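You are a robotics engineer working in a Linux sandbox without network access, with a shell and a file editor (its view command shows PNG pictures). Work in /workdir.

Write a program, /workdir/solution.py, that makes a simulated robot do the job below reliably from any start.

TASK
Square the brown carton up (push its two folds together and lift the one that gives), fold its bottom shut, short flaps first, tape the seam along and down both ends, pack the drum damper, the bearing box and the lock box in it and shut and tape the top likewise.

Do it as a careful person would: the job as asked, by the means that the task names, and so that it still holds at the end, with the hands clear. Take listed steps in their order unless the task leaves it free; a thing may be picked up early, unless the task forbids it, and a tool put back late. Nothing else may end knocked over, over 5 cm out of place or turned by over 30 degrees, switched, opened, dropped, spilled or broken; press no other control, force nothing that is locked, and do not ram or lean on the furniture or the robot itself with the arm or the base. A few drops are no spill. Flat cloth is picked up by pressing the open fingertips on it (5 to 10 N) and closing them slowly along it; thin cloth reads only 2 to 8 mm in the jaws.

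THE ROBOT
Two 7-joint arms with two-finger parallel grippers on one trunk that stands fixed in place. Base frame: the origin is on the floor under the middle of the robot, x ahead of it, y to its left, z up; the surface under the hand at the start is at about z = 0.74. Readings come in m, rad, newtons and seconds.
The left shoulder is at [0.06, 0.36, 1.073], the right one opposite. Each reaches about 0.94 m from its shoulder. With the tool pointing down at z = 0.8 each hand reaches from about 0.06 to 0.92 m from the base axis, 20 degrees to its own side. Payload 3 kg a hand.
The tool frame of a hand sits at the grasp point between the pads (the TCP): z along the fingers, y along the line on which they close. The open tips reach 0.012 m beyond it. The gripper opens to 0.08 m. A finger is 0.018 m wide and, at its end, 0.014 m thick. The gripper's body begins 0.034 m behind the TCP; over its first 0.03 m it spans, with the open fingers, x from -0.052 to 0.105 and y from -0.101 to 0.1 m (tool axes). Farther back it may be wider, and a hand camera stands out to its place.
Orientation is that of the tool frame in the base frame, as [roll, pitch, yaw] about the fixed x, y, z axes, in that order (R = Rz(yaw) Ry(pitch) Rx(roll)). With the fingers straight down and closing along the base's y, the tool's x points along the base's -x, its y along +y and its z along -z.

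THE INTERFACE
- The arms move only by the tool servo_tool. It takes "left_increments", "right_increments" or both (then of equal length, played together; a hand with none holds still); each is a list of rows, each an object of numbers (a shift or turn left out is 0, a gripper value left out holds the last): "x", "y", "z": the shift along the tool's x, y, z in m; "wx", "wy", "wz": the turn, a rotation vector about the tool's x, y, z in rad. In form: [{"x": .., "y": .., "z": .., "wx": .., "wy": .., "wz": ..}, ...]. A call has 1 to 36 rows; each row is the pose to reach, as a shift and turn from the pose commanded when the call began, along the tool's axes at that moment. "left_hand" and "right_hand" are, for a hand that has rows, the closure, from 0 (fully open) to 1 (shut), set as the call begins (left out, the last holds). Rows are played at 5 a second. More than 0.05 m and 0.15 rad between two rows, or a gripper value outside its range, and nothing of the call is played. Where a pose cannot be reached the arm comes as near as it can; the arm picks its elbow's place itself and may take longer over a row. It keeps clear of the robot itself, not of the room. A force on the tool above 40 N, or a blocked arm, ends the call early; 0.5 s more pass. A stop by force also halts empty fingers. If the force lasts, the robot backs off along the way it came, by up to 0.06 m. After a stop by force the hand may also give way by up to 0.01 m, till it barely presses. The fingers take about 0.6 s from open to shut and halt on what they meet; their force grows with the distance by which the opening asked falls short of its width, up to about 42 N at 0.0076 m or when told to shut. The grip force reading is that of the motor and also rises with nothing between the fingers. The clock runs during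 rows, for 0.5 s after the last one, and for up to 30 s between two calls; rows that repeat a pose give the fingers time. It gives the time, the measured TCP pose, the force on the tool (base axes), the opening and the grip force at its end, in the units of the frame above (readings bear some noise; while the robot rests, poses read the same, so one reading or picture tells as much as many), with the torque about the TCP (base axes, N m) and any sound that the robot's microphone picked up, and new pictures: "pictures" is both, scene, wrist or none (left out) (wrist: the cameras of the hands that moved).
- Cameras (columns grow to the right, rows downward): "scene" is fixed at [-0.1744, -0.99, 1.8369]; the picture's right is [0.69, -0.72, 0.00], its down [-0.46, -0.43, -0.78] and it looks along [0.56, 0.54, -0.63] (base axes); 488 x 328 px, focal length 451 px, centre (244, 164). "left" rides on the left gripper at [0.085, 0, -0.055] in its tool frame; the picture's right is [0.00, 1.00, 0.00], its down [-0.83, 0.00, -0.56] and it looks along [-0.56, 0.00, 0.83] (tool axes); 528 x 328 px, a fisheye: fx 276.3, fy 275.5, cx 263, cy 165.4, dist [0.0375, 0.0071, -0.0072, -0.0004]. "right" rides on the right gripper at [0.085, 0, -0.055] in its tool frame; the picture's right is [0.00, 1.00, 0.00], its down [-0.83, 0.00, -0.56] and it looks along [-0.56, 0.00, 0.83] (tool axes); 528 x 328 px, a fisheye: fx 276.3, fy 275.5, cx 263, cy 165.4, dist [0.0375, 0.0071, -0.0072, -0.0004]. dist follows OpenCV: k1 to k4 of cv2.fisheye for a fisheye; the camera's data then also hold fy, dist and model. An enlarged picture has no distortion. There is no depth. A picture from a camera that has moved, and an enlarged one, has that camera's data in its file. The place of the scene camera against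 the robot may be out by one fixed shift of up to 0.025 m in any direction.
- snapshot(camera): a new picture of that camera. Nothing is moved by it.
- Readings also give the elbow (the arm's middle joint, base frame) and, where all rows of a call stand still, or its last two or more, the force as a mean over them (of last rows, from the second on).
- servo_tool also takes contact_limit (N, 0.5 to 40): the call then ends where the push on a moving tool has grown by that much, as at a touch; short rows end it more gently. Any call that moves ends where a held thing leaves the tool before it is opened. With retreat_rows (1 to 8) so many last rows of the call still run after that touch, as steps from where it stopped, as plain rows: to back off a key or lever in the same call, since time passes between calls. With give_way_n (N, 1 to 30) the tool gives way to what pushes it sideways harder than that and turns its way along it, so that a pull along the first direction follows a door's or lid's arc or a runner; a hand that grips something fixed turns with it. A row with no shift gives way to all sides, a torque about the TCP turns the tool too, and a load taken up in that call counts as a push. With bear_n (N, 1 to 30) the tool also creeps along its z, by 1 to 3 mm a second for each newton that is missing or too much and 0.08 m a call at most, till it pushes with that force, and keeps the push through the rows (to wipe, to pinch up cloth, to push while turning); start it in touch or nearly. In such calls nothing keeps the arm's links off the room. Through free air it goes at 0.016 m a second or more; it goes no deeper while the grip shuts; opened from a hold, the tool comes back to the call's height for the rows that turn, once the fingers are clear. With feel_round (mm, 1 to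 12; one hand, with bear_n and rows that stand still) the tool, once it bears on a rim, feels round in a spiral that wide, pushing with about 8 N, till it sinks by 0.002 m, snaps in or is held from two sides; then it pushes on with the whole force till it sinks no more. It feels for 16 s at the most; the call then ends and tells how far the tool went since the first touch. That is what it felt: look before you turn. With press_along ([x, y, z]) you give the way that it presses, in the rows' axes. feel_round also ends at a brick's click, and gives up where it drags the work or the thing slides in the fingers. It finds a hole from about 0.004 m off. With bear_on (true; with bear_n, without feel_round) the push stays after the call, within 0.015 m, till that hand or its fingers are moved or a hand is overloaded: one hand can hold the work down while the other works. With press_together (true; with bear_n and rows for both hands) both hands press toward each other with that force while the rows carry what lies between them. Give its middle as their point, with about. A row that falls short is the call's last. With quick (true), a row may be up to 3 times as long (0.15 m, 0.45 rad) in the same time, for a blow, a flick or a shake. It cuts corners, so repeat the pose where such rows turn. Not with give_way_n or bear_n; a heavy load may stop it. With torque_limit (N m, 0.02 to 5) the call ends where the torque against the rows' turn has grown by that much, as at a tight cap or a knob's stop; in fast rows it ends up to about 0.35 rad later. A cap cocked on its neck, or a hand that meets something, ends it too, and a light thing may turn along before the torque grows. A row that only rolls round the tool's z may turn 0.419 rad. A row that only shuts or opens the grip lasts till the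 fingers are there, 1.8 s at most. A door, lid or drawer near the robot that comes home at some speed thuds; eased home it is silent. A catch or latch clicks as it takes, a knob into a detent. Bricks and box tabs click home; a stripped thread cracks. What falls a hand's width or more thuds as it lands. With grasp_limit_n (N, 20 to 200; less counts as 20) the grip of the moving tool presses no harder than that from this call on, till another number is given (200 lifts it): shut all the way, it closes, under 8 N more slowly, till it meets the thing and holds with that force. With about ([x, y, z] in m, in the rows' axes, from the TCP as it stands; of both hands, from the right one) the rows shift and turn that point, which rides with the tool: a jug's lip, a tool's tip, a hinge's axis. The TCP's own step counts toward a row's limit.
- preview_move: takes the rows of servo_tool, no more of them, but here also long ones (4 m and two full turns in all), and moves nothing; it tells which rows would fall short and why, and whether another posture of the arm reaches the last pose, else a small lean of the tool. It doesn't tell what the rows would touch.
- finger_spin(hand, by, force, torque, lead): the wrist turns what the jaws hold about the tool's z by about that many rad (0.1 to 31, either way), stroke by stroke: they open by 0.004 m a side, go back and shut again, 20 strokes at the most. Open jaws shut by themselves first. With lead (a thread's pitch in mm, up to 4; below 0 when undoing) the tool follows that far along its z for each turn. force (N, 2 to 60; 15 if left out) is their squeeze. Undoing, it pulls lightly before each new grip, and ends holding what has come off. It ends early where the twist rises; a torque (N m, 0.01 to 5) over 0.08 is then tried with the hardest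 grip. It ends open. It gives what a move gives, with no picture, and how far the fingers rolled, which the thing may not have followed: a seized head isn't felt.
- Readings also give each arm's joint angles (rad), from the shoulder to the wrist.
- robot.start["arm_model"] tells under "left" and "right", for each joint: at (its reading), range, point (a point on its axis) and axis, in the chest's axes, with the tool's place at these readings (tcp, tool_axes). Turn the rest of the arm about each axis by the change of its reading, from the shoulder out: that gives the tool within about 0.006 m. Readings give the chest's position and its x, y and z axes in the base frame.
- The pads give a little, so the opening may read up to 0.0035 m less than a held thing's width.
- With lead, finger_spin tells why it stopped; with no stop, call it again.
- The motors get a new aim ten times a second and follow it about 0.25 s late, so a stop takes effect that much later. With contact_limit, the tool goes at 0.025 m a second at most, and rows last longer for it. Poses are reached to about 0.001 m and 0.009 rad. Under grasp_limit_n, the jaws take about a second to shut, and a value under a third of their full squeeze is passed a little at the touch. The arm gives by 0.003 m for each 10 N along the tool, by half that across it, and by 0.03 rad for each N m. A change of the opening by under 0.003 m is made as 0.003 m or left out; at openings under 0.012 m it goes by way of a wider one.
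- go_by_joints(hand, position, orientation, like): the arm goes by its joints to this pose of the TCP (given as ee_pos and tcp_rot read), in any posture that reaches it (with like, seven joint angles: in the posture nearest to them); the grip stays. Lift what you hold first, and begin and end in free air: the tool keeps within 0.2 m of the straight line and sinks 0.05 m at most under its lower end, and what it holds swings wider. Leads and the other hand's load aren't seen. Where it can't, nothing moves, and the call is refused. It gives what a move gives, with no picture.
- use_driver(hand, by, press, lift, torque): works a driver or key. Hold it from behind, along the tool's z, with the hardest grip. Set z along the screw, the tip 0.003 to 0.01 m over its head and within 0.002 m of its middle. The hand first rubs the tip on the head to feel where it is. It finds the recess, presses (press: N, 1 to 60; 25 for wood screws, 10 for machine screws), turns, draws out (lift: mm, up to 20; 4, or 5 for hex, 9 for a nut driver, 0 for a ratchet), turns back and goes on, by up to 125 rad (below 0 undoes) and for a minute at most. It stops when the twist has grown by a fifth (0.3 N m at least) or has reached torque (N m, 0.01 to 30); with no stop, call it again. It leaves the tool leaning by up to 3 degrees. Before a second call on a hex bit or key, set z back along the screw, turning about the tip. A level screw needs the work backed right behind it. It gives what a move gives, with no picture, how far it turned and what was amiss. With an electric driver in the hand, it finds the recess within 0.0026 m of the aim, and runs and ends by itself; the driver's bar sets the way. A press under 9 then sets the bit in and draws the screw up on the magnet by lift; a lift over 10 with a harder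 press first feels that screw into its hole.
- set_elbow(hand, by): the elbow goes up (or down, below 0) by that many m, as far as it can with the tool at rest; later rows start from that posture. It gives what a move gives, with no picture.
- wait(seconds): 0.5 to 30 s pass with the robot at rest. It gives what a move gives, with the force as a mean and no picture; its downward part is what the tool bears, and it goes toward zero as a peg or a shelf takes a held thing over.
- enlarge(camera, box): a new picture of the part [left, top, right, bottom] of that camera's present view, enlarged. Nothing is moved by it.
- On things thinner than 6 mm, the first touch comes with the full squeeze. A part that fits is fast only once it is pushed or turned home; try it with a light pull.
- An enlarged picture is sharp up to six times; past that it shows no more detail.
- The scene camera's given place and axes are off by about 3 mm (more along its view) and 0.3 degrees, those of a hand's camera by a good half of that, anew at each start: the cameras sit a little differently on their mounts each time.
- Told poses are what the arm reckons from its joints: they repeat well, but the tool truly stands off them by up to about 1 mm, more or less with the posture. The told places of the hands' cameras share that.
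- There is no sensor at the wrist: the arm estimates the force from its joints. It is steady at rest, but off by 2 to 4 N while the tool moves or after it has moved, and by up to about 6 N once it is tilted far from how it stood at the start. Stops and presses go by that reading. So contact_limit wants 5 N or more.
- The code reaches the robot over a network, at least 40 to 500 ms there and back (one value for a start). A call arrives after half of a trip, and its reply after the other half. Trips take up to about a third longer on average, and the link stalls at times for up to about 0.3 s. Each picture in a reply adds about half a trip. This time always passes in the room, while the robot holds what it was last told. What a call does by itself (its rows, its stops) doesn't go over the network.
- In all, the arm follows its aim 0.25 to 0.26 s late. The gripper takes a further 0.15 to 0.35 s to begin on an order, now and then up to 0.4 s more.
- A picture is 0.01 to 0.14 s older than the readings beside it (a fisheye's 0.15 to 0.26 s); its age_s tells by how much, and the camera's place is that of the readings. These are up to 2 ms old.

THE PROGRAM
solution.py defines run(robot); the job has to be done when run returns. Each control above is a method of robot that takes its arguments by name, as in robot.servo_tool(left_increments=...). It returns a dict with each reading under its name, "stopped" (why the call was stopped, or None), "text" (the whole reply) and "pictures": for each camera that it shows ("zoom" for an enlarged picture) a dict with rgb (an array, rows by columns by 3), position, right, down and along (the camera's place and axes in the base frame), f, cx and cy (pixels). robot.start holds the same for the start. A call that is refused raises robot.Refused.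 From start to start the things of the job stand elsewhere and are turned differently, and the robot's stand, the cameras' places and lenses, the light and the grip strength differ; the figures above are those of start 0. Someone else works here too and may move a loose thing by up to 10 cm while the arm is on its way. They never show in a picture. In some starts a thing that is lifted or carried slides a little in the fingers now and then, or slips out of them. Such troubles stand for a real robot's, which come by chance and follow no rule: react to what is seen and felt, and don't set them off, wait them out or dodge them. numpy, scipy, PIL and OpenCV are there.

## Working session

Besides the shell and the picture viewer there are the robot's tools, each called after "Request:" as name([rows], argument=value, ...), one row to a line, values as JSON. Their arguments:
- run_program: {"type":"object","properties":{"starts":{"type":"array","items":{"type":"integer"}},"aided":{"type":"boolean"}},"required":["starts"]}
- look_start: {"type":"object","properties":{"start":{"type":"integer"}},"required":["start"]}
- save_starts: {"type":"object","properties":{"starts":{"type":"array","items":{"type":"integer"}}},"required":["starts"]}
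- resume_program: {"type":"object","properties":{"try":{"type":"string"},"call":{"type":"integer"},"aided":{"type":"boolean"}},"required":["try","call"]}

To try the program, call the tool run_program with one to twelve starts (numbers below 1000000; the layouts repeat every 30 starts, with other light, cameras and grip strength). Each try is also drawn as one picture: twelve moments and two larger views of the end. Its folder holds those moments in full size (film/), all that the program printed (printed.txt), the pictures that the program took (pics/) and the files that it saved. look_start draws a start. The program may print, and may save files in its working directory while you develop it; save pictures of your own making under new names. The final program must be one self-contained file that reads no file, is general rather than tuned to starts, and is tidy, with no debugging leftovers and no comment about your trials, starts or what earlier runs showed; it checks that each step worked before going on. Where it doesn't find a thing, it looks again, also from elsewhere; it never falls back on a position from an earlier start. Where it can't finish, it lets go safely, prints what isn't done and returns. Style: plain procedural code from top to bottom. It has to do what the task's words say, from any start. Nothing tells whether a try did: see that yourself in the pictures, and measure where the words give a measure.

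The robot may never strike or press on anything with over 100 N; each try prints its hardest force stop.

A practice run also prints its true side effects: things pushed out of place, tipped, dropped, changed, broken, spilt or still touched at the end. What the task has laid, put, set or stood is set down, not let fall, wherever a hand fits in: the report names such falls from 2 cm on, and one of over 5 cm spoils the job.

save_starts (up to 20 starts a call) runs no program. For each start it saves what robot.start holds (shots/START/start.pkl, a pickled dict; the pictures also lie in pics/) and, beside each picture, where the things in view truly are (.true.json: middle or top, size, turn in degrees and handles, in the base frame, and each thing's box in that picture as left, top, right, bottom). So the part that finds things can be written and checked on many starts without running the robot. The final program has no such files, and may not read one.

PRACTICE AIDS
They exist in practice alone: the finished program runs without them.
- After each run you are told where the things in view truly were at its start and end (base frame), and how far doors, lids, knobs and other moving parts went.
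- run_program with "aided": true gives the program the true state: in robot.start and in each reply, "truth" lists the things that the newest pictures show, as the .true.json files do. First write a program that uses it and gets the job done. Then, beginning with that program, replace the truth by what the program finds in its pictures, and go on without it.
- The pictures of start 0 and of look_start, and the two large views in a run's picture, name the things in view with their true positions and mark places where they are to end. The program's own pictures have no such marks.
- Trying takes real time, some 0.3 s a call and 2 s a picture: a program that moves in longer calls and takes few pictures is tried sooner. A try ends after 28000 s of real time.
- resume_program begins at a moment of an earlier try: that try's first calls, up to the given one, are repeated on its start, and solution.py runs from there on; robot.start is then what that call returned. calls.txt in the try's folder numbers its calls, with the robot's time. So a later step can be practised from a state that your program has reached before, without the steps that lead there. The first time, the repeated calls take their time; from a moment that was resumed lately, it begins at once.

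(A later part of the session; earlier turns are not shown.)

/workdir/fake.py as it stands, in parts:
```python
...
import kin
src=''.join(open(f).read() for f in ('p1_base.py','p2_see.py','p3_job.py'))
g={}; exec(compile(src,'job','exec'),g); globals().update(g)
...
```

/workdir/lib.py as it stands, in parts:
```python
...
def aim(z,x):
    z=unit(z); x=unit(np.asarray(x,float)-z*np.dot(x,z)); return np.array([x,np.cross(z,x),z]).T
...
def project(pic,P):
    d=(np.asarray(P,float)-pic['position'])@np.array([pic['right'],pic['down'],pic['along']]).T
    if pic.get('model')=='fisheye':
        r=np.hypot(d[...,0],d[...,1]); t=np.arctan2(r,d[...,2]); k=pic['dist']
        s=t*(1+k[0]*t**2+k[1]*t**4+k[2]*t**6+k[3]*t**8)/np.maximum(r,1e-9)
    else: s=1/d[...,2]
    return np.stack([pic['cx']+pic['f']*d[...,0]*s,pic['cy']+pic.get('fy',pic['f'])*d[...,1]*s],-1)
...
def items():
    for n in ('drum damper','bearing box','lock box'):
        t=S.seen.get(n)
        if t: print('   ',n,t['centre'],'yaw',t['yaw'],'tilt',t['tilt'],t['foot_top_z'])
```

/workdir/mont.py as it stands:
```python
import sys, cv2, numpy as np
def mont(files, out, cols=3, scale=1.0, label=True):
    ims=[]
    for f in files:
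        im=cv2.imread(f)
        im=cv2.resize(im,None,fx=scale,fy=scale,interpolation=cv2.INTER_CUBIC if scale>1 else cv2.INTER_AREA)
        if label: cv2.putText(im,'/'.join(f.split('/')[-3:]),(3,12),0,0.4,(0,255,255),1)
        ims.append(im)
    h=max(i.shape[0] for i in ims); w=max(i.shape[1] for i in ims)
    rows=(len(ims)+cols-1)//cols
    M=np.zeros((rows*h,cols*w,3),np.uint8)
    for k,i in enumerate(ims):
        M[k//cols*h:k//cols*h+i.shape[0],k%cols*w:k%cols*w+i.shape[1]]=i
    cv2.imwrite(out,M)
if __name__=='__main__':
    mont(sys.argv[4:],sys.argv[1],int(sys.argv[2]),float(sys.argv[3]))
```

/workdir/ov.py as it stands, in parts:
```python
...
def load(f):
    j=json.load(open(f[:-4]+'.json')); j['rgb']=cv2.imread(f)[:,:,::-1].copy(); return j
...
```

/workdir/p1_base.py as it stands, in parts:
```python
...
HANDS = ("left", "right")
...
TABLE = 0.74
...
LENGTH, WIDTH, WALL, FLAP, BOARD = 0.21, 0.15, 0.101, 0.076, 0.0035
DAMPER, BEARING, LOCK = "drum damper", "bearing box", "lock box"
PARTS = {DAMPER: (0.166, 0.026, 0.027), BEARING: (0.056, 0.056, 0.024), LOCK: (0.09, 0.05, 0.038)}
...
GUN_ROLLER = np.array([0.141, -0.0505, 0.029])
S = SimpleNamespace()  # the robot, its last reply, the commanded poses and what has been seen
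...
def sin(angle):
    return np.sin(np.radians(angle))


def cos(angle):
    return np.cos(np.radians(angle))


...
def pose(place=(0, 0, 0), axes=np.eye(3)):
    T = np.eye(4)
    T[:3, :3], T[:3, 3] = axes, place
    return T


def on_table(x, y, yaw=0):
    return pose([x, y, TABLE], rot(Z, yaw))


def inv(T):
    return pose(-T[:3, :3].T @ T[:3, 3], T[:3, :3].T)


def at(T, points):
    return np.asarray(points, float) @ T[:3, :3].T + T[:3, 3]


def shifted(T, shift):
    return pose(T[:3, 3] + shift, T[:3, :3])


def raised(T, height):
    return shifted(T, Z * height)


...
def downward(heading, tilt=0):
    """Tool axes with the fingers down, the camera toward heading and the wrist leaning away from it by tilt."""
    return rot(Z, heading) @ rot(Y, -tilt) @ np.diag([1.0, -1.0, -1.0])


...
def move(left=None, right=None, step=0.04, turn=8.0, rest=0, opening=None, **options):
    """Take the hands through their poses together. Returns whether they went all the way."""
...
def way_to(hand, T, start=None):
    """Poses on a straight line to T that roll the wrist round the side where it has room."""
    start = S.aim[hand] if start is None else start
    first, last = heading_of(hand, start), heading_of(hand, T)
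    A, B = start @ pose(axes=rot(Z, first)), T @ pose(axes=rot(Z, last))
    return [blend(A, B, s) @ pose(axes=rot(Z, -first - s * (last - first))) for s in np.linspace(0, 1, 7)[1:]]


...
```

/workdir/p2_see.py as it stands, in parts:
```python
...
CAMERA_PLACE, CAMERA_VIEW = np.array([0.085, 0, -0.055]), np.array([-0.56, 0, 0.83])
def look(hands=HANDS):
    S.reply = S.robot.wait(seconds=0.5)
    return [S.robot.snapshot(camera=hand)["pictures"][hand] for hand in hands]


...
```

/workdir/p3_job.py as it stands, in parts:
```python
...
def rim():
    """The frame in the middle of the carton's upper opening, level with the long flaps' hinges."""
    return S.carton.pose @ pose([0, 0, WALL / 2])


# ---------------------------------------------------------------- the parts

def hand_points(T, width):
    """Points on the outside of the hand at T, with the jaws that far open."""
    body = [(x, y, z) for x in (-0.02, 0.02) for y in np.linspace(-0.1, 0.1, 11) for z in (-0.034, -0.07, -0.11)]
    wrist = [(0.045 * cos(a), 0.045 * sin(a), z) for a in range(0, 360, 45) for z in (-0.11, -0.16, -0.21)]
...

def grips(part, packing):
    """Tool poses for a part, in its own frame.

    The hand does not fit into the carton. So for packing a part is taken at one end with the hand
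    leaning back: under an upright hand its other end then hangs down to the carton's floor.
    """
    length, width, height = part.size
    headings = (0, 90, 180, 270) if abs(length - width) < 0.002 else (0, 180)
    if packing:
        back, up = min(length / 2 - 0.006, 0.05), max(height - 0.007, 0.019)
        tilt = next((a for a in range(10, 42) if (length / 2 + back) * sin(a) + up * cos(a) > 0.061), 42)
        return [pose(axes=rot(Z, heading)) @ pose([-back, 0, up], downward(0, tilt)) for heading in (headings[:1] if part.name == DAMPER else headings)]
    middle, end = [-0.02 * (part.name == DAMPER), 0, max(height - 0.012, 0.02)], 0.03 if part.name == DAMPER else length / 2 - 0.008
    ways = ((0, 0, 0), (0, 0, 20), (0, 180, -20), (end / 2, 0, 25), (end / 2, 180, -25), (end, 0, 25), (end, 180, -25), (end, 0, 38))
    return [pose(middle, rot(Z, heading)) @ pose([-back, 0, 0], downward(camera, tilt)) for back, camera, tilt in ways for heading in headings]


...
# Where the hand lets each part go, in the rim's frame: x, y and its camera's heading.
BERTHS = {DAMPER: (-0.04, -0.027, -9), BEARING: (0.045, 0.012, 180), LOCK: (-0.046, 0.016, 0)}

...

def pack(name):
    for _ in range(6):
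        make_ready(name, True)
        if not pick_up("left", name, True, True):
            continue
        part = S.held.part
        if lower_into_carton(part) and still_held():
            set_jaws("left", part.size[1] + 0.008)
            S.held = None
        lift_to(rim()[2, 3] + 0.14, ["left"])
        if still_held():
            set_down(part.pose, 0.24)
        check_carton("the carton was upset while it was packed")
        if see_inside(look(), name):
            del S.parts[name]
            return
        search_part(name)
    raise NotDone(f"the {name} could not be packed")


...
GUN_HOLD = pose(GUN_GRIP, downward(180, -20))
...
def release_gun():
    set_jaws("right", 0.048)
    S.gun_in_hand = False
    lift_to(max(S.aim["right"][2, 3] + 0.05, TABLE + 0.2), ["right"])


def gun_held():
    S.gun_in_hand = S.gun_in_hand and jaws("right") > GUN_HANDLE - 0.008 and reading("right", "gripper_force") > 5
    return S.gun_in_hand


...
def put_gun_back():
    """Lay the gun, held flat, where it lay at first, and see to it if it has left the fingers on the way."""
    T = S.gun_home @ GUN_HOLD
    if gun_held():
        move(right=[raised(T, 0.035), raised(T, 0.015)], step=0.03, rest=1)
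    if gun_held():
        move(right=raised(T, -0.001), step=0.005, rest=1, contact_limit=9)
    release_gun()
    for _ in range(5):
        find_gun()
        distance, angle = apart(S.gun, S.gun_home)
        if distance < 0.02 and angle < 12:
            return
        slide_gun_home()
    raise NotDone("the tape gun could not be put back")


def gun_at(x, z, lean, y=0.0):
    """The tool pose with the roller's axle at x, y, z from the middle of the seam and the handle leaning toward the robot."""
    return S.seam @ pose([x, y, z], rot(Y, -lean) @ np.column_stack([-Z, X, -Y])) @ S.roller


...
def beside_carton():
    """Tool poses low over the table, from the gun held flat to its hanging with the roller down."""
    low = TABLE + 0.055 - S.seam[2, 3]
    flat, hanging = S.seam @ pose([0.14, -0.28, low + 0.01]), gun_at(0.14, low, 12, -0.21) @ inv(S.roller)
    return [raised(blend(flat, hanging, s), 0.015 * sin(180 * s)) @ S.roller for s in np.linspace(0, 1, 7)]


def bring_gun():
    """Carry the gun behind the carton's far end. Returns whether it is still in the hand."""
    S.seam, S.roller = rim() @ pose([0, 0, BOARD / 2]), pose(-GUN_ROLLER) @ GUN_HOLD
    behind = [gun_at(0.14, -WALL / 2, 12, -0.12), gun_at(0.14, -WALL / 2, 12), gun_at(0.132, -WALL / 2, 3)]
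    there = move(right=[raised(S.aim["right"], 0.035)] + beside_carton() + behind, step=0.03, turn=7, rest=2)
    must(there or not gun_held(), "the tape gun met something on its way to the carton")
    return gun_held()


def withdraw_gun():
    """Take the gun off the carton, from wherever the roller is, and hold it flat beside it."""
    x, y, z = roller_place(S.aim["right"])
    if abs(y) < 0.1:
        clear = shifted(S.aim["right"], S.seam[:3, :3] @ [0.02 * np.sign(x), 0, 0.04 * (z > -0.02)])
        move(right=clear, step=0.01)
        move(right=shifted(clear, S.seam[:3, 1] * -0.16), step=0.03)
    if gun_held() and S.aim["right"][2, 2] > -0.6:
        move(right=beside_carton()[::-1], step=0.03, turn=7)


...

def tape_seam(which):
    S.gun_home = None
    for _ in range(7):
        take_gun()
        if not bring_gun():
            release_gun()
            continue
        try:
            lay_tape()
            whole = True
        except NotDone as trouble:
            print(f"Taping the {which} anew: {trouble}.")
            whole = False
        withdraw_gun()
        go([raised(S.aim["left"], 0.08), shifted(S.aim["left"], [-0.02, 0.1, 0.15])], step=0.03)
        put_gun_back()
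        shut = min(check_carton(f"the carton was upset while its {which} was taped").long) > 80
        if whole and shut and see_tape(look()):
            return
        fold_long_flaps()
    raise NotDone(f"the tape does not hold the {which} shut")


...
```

```bash
cd /workdir && python3 - <<'E'
s=open('p3_job.py').read()
def rep(a,b):
    global s
    assert s.count(a)==1,a
    s=s.replace(a,b)
rep('''if (length / 2 + back) * sin(a) + up * cos(a) > 0.061), 42)
''','''if (length / 2 + back) * sin(a) + up * cos(a) > 0.063), 44) - PACKING_LEAN
''')
rep('''def grips(part, packing):''','''def grips(part, packing):''')
rep('''    leaning back: under an upright hand its other end then hangs down to the carton's floor.''','''    leaning back: over the carton the hand leans forward, and the part's other end hangs down to the floor.''')
rep('''# ---------------------------------------------------------------- the parts
''','''# ---------------------------------------------------------------- the parts

PACKING_LEAN = 12

''')
a=s.index('BERTHS = {'); b=s.index('def pack(name):')
s=s[:a]+'''BERTHS = {DAMPER: (-0.04, -0.027, -9), BEARING: (0.055, 0.012, 180), LOCK: (-0.056, 0.016, 0)}


def lower_into_carton(part):
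    """Carry the held part over the carton and down till the hand meets the rim. Returns whether it got that low."""
    x, y, heading = BERTHS[part.name]
    for side, height in ((1, 0.17), (-1, 0.06)):
        T = rim() @ pose([x, y * side, -0.03], downward(heading * side, -PACKING_LEAN))
        start = raised(S.aim["left"], T[2, 3] + height - S.aim["left"][2, 3])
        if not move([start] + way_to("left", raised(T, height), start) + [raised(T, 0.06)], step=0.03, rest=1):
            return False
        move(T, step=0.006, rest=1, contact_limit=15)
        middle = at(measured("left") @ inv(S.held.grip), Z * part.size[2] / 2)
        if middle[2] - part.size[2] / 2 < TABLE + 2 * BOARD + 0.043:
            return True
    return False


'''+s[b:]
rep('''    T = S.gun_home @ GUN_HOLD
    if gun_held():
        move(right=[raised(T, 0.035), raised(T, 0.015)], step=0.03, rest=1)''','''    T = S.gun_home @ pose(GUN_ROLLER) @ S.roller
    if gun_held():
        move(right=[raised(T, 0.035), raised(T, 0.015)], step=0.03, rest=1)''')
rep('''flat, hanging = S.seam @ pose([0.14, -0.28, low + 0.01]), gun_at(0.14, low, 12, -0.21) @ inv(S.roller)''','''flat, hanging = S.seam @ pose([0.14, -0.28, low + 0.01]), gun_at(0.14, low, 6, -0.21) @ inv(S.roller)''')
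a=s.index('def bring_gun():'); b=s.index('def withdraw_gun():')
s=s[:a]+'''def bring_gun():
    """Carry the gun behind the carton's far end. Returns whether it still sits in the hand as it was taken."""
    S.seam, S.roller = rim() @ pose([0, 0, BOARD / 2]), pose(-GUN_ROLLER) @ GUN_HOLD
    lane = beside_carton()
    for path in ([raised(S.aim["right"], 0.035)] + lane + [shifted(lane[-1], S.seam[:3, 1] * 0.21)], [gun_at(0.132, -WALL / 2, 3)]):
        there = move(right=path, step=0.03, turn=7, rest=2)
        if not gun_held():
            return False
        slid = see_slide(look(["right"])[0])
        S.roller = pose([-slid, 0, 0]) @ S.roller
        if slid or not there:
            return False
    return True


'''+s[b:]
rep('''        clear = shifted(S.aim["right"], S.seam[:3, :3] @ [0.02 * np.sign(x), 0, 0.04 * (z > -0.02)])
        move(right=clear, step=0.01)
        move(right=shifted(clear, S.seam[:3, 1] * -0.16), step=0.03)''','''        clear = shifted(S.aim["right"], S.seam[:3, :3] @ [np.clip(x, -0.02, 0.01), 0, 0.04 if z > -0.02 else 0.008])
        move(right=clear, step=0.01)
        move(right=shifted(clear, S.seam[:3, 1] * -0.16), step=0.02)''')
rep('''        if not bring_gun():
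            release_gun()
            continue
''','''        if not bring_gun():
            withdraw_gun()
            put_gun_back()
            continue
''')
rep('''def tape_seam(which):
    S.gun_home = None
''','''def tape_seam(which):
    S.gun_home = None
''')
open('p3_job.py','w').write(s)
t=open('p2_see.py').read()
t+='''

def rays(picture, pixels):
    """The directions, in the base frame, in which a hand camera sees the pixels (column, row)."""
    lens = np.array([[picture["f"], 0, picture["cx"] - 0.5], [0, picture["fy"], picture["cy"] - 0.5], [0, 0, 1]])
    flat = cv2.fisheye.undistortPoints(np.asarray(pixels, float).reshape(-1, 1, 2), lens, np.array(picture["dist"], float))[:, 0]
    return flat @ np.array([picture["right"], picture["down"]]) + picture["along"]


def see_slide(picture):
    """How far the held gun has slid toward its nose. At 0 its red handle still runs out of the top of the picture."""
    middle = round(picture["cx"])
    red, green, blue = np.median(picture["rgb"][:, middle - 10:middle + 10], axis=1).T
    is_handle = (red > 1.5 * np.maximum(green, blue) + 3) | (np.maximum(green, blue) < 14)
    first = int(np.argmax(np.convolve(np.r_[is_handle, np.ones(20)], np.ones(20), "valid") > 17))
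    if first < 5:
        return 0.0
    gun = measured("right") @ inv(GUN_HOLD)
    camera, ray = at(inv(gun), picture["position"]), rays(picture, [middle, first])[0] @ gun[:3, :3]
    return float(min(camera[0] + ray[0] * (0.015 - camera[2]) / ray[2] + 0.1535, 0.12))
'''
open('p2_see.py','w').write(t)
E
cat > /tmp/chk.py <<'E'
import numpy as np,glob,re,json
import ov
src=''.join(open(f).read() for f in ('p1_base.py','p2_see.py','p3_job.py')); exec(src)
for f in sorted(glob.glob('runs/04[78]_start*/pics/*_right.png')):
    p=ov.load(f); rgb=p['rgb']
    R=np.array([p['right'],p['down'],p['along']]).T@np.array([[0,1,0],[-0.83,0,-0.56],[-0.56,0,0.83]])
    T=pose(np.array(p['position'])-R@CAMERA_PLACE,R)
    if R[2,2]<-0.6: continue
    measured=lambda h:T
    d=see_slide(p)
    if abs(R[1,2])>0.85: print(f[5:],round(d,3),rgb[:20,250:270].reshape(-1,3).mean(0).round(), end=' | ')
E
python3 /tmp/chk.py
```

```text
047_start1/pics/164_right.png 0.0 [7. 1. 1.] | 047_start1/pics/190_right.png 0.0 [14.  2.  1.] | 047_start1/pics/369_right.png 0.0 [6. 1. 1.] | 047_start1/pics/395_right.png 0.0 [12.  1.  1.] | 047_start1/pics/431_right.png 0.12 [54. 51. 46.] | 047_start12/pics/167_right.png 0.0 [5. 1. 1.] | 047_start12/pics/195_right.png 0.0 [12.  1.  1.] | 047_start12/pics/374_right.png 0.0 [5. 1. 1.] | 047_start12/pics/402_right.png 0.0 [11.  1.  1.] | 047_start12/pics/440_right.png 0.0 [4. 1. 1.] | 047_start12/pics/472_right.png 0.0 [13.  1.  1.] | 047_start2/pics/154_right.png 0.0 [8. 1. 1.] | 047_start2/pics/178_right.png 0.0 [16.  2.  1.] | 047_start2/pics/356_right.png 0.0 [9. 1. 1.] | 047_start2/pics/384_right.png 0.0 [15.  2.  2.] | 047_start4/pics/135_right.png 0.0 [11.  2.  1.] | 047_start4/pics/162_right.png 0.0 [18.  1.  1.] | 047_start4/pics/348_right.png 0.0 [10.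  1.  1.] | 047_start4/pics/375_right.png 0.0 [14.  2.  1.] | 048_start1/pics/162_right.png 0.0 [10.  1.  1.] | 048_start1/pics/164_right.png 0.0 [7. 1. 1.] | 048_start1/pics/191_right.png 0.0 [12.  1.  1.] | 048_start1/pics/193_right.png 0.0 [11.  1.  1.] | 048_start1/pics/345_right.png 0.0 [9. 1. 1.] | 048_start1/pics/347_right.png 0.0 [5. 1. 1.] | 048_start1/pics/370_right.png 0.0 [13.  2.  1.] | 048_start1/pics/372_right.png 0.0 [13.  2.  1.] | 048_start4/pics/133_right.png 0.0 [12.  1.  1.] | 048_start4/pics/135_right.png 0.0 [10.  2.  1.] | 048_start4/pics/161_right.png 0.0 [15.  1.  2.] | 048_start4/pics/163_right.png 0.0 [15.  1.  1.] | 048_start4/pics/308_right.png 0.0 [13.  2.  1.] | 048_start4/pics/310_right.png 0.0 [12.  1.  1.] | 048_start4/pics/333_right.png 0.0 [14.  1.  1.] | 048_start4/pics/335_right.png 0.0 [15.  2.  2.] | 048_start5/pics/147_right.png 0.107 [30. 68. 66.] | 048_start5/pics/149_right.png 0.108 [29. 65. 64.] | 048_start5/pics/156_right.png 0.107 [26. 60. 59.] | 048_start5/pics/159_right.png 0.12 [39. 60. 54.] | 048_start7/pics/163_right.png 0.0 [12.  1.  1.] | 048_start7/pics/165_right.png 0.0 [8. 1. 1.] | 048_start7/pics/190_right.png 0.0 [14.  1.  1.] | 048_start7/pics/192_right.png 0.0 [12.  1.  1.] | 048_start7/pics/375_right.png 0.0 [10.  1.  1.] | 048_start7/pics/377_right.png 0.0 [11.  1.  1.] | 048_start7/pics/402_right.png 0.0 [14.  1.  1.] | 048_start7/pics/404_right.png 0.0 [14.  1.  1.] | 
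```

```bash
cd /workdir && cat > vis.py <<'E'
import json,glob,numpy as np,cv2
def loadpic(f):
    j=json.load(open(f[:-4]+'.json')); j['rgb']=cv2.imread(f)[:,:,::-1].copy(); j['file']=f
    for k in ('position','right','down','along'): j[k]=np.array(j[k],float)
    return j
def looks(run):
    """the looks of a run with their picture files"""
    L=json.load(open('runs/%s/looks.json'%run)); fs=sorted(glob.glob('runs/%s/pics/*_left.png'%run)+glob.glob('runs/%s/pics/*_right.png'%run))
    meta=[(f,np.array(json.load(open(f[:-4]+'.json'))['position'])) for f in fs]; i=0
    for l in L:
        l['files']=[]; l['run']=run
        for h,p in zip(l['hands'],l['pos']):
            j=i
            while j<len(meta) and not (meta[j][0].endswith(h+'.png') and np.abs(meta[j][1]-p).max()<6e-4 and not meta[j][0].endswith('000_%s.png'%h)): j+=1
            if j<len(meta): l['files'].append(meta[j][0]); i=j+1
    return [l for l in L if len(l['files'])==len(l['hands'])]
RUNS=[r.split('/')[1] for r in sorted(glob.glob('runs/*/looks.json')) if r[5:8]>='045']
E
python3 - <<'E'
from vis import *
print(RUNS)
for i,l in enumerate(looks('048_start7')): print(i,l['call'],l['step'][:22],[f.split('/')[-1][:-4] for f in l['files']],end='; ')
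E
python3 mont.py v/a.png 3 0.85 $(python3 -c "
from vis import *
L=looks('048_start7'); print(*[f for i in (0,1,3) for f in L[i]['files']])")
```

```text
['045_start0', '045_start10', '045_start12', '045_start3', '047_start1', '047_start12', '047_start2', '047_start4', '048_start1', '048_start4', '048_start5', '048_start7']
0 4 finding the things ['003_left', '004_right']; 1 12 clearing a place to wo ['014_left']; 2 24 clearing a place to wo ['029_left']; 3 36 clearing a place to wo ['044_left']; 4 49 squaring the carton up ['059_left', '060_right']; 5 59 squaring the carton up ['072_left', '073_right']; 6 76 squaring the carton up ['095_left', '096_right']; 7 87 standing it bottom up ['108_left', '109_right']; 8 96 folding the bottom shu ['119_left', '120_right']; 9 106 folding the bottom shu ['131_left', '132_right']; 10 127 taping the bottom ['156_right']; 11 169 taping the bottom ['203_right']; 12 173 taping the bottom ['207_left', '208_right']; 13 176 taping the bottom ['210_left', '211_right']; 14 187 turning the carton upr ['222_left', '223_right']; 15 198 turning the carton upr ['234_left', '235_right']; 16 207 spreading the top flap ['243_left', '244_right']; 17 211 packing the drum dampe ['249_left']; 18 222 packing the drum dampe ['260_left', '261_right']; 19 225 packing the drum dampe ['263_left', '264_right']; 20 229 packing the bearing bo ['268_left']; 21 240 packing the bearing bo ['279_left', '280_right']; 22 243 packing the bearing bo ['282_left', '283_right']; 23 247 packing the lock box ['287_left']; 24 262 packing the lock box ['303_left', '304_right']; 25 265 packing the lock box ['306_left', '307_right']; 26 270 packing the lock box ['311_left', '312_right']; 27 274 packing the lock box ['316_left']; 28 282 packing the lock box ['325_left']; 29 286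 packing the lock box ['329_left']; 30 297 packing the lock box ['340_left', '341_right']; 31 300 packing the lock box ['343_left', '344_right']; 32 324 taping the top ['370_right']; 33 366 taping the top ['414_right']; 34 370 taping the top ['418_left', '419_right']; 35 373 taping the top ['421_left', '422_right']; 
```

View /workdir/v/a.png

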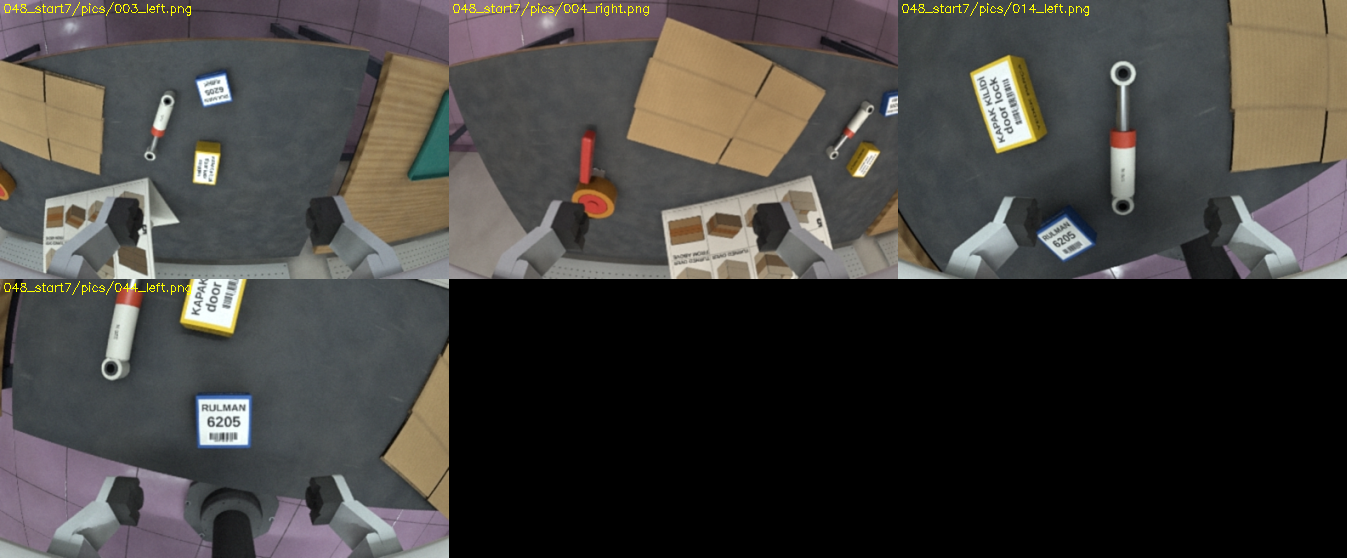

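```bash
cd /workdir && python3 mont.py v/a.png 4 0.72 $(python3 -c "
from vis import *
L=looks('048_start7'); print(*[f for i in (4,6,7,8,9,12,14,15,16,31) for f in L[i]['files']])")
```

```text
(no output)
```

View /workdir/v/a.png

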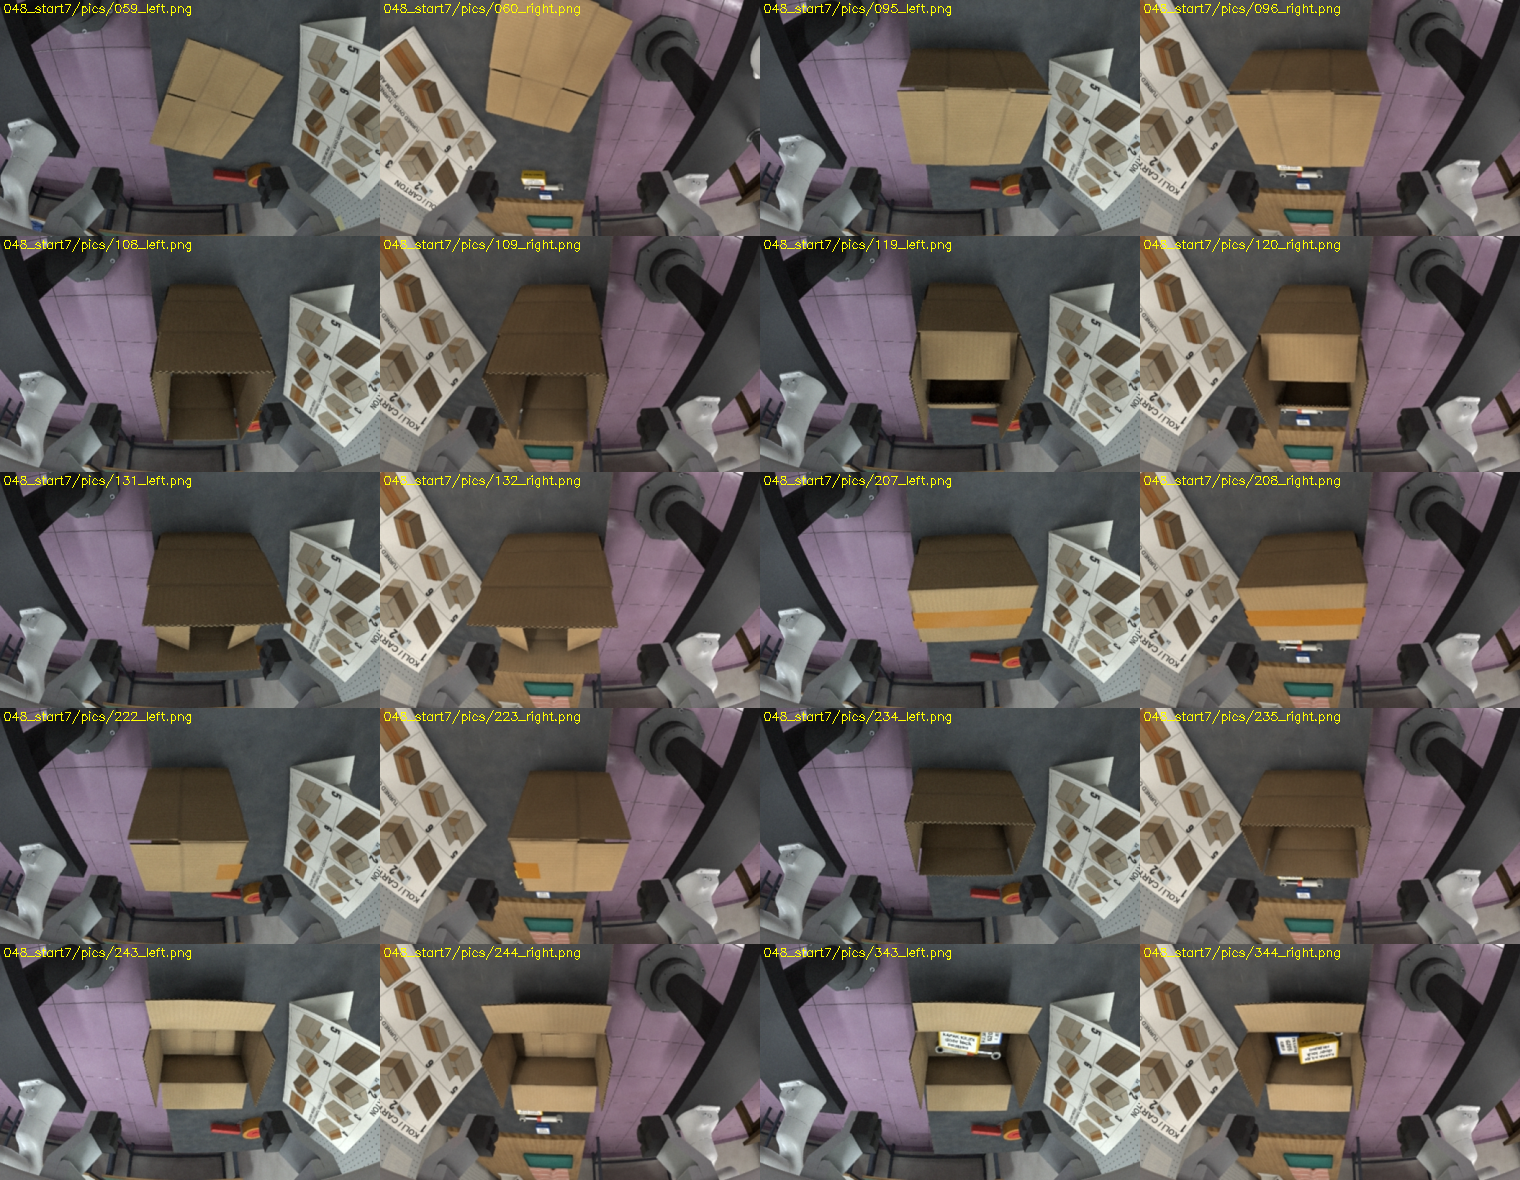

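```bash
cd /workdir && cat > /tmp/chk.py <<'E'
import sys; sys.path.insert(0,'/workdir')
from vis import *
import pickle, ov
exec(open('p1_base.py').read())
rows=[]
for s in range(20):
    st=pickle.load(open('shots/%d/start.pkl'%s,'rb'))
    for h in HANDS:
        p=st['pictures'][h]; T=pose(st[h+'_ee_pos'],Rotation.from_euler('xyz',st[h+'_tcp_rot']).as_matrix())
        rows.append([*at(inv(T),p['position']),*(np.array(p['along'])@T[:3,:3]),p['f'],p['cx'],p['cy'],*p['rgb'].shape[:2]])
rows=np.array(rows); np.set_printoptions(precision=4,suppress=True,linewidth=160); print(rows.min(0)); print(rows.max(0)); print({k:type(v).__name__ for k,v in p.items()})
def sample(p,P):
    q=ov.project(p,P)-0.5; x,y=int(round(q[0])),int(round(q[1]))
    if 3<x<524 and 3<y<225: return np.median(p['rgb'][y-1:y+2,x-1:x+2].reshape(-1,3),0)
D={}
for run in RUNS:
    for l in looks(run):
        for f in l['files']:
            p=loadpic(f); lg=np.log(p['rgb'].astype(float)+4); u,v=lg[...,0]-lg[...,1],lg[...,1]-lg[...,2]
            P=np.array([(x,y,0.74) for x in np.arange(0.6,0.86,0.01) for y in np.arange(-0.6,0.36,0.01)]); q=np.round(ov.project(p,P)-.5).astype(int)
            ok=(q[:,0]>=0)&(q[:,0]<528)&(q[:,1]>=0)&(q[:,1]<328)&((P-p['position'])@p['along']>0); c=lg[q[ok,1],q[ok,0]]; g=np.abs(c[:,0]-c[:,2])<0.3
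            ref=np.median(c[g],0); D.setdefault('table',[]).append([ref[0]-ref[1],ref[1]-ref[2],ref[1]])
            def add(n,P):
                c=sample(p,np.array(P))
                if c is not None: c=np.log(c+4)-ref; D.setdefault(n,[]).append([c[0]-c[1],c[1]-c[2],c[1]])
            t=l['truth']; k=l['step'][:6]
            if k=='findin' or (k=='squari' and not l['carton']):
                if 'brown carton' in t: add('flat',t['brown carton']['centre'])
                add('floor',[0.42,-0.1,0.74])
            if k in('standi','foldin','turnin') and l['carton']:
                c=np.array(l['carton']['pose'])[:3,3]; add('wall',c+[0.02,0,0])
            if 'red tape gun' in t and t['red tape gun'] and len(l['files'])==1 and k=='taping':
                g=on_table(*t['red tape gun']['centre'][:2],t['red tape gun']['yaw']); add('handle',at(g,[-0.09,-0.015,0.043])); add('roll',at(g,[0.035,0.055,0.053])); add('rollside',at(g,[-0.018,0.015,0.03])); add('hub',at(g,[0.035,0.03,0.055]))
            if len(l['files'])==1 and k in('cleari','packin'):
                for n in PARTS:
                    if n in t and t[n]['centre'][1]>0:
                        g=on_table(*t[n]['centre'][:2],t[n]['yaw']); sz=np.array(PARTS[n])
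                        if n==DAMPER: add('ring',at(g,[0.008,0,0.026])); add('body',at(g,[-0.02,0,0.026])); add('rod',at(g,[0.04,0,0.019]))
                        else:
                            add(n+' rim',at(g,[sz[0]/2-0.0015,0,sz[2]])); cam=at(inv(g),p['position'])
                            if abs(cam[1])>0.09: add(n+' side',at(g,[0.02,np.sign(cam[1])*sz[1]/2,sz[2]/2]))
            if k=='taping' and len(l['files'])==2 and 'brown carton' in t: add('tape',np.array(l['carton']['pose'])[:3,3]+[0,0,0.054])
np.set_printoptions(precision=2)
for n,v in D.items(): q=np.percentile(v,[3,50,97],axis=0); print('%-18s'%n,len(v),'u',q[:,0],'v',q[:,1],'L',q[:,2])
E
python3 /tmp/chk.py
```

```text
[  0.0832  -0.0017  -0.0551  -0.5634  -0.0015   0.8262 276.3    263.     165.4    328.     528.    ]
[  0.0869   0.0019  -0.0534  -0.561    0.0018   0.8278 276.3    263.     165.4    328.     528.    ]
{'position': 'ndarray', 'right': 'ndarray', 'down': 'ndarray', 'along': 'ndarray', 'f': 'float', 'cx': 'float', 'cy': 'float', 'fy': 'float', 'dist': 'ndarray', 'model': 'str', 'age_s': 'float', 'rgb': 'ndarray'}
table              575 u [-0.07 -0.04  0.  ] v [-0.06 -0.01  0.01] L [4.17 4.32 4.53]
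flat               72 u [0.19 0.21 0.23] v [0.32 0.34 0.36] L [0.46 0.55 0.61]
ring               18 u [-0.02  0.74  0.95] v [-0.04  0.16  0.31] L [-0.08 -0.04  0.19]
body               15 u [-0.02  0.02  0.04] v [-0.02  0.06  0.08] L [-0.02  0.99  1.06]
rod                20 u [-0.02  0.01  0.04] v [-0.02  0.02  0.1 ] L [-0.15  0.07  1.14]
bearing box rim    23 u [-0.41 -0.07  0.02] v [-0.46 -0.1   0.01] L [-0.19  0.05  1.04]
bearing box side   14 u [-0.52 -0.28  0.01] v [-0.51 -0.37  0.02] L [-0.71 -0.09  0.  ]
floor              48 u [0.16 0.19 0.21] v [-0.15 -0.13 -0.11] L [0.29 0.4  0.65]
wall               112 u [0.19 0.23 0.28] v [0.32 0.35 0.4 ] L [-0.36 -0.11  0.6 ]
handle             37 u [-0.01  0.66  0.91] v [-0.01  0.05  0.09] L [-0.21  0.34  0.49]
roll               35 u [0.36 0.39 0.43] v [0.59 0.75 0.82] L [-0.08  0.51  0.55]
rollside           38 u [0.39 0.45 0.81] v [0.07 0.71 0.84] L [-0.77 -0.34  0.54]
hub                34 u [0.69 0.96 1.03] v [0.07 0.11 0.52] L [-0.11 -0.03  0.06]
tape               82 u [-0.01  0.39  0.44] v [-0.01  0.68  0.93] L [-0.05  0.45  0.57]
lock box rim       28 u [-0.    0.19  0.24] v [0.02 0.85 1.32] L [-0.21  0.88  1.05]
lock box side      19 u [0.2  0.23 0.29] v [0.89 1.22 1.58] L [-0.45 -0.06  0.35]
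```

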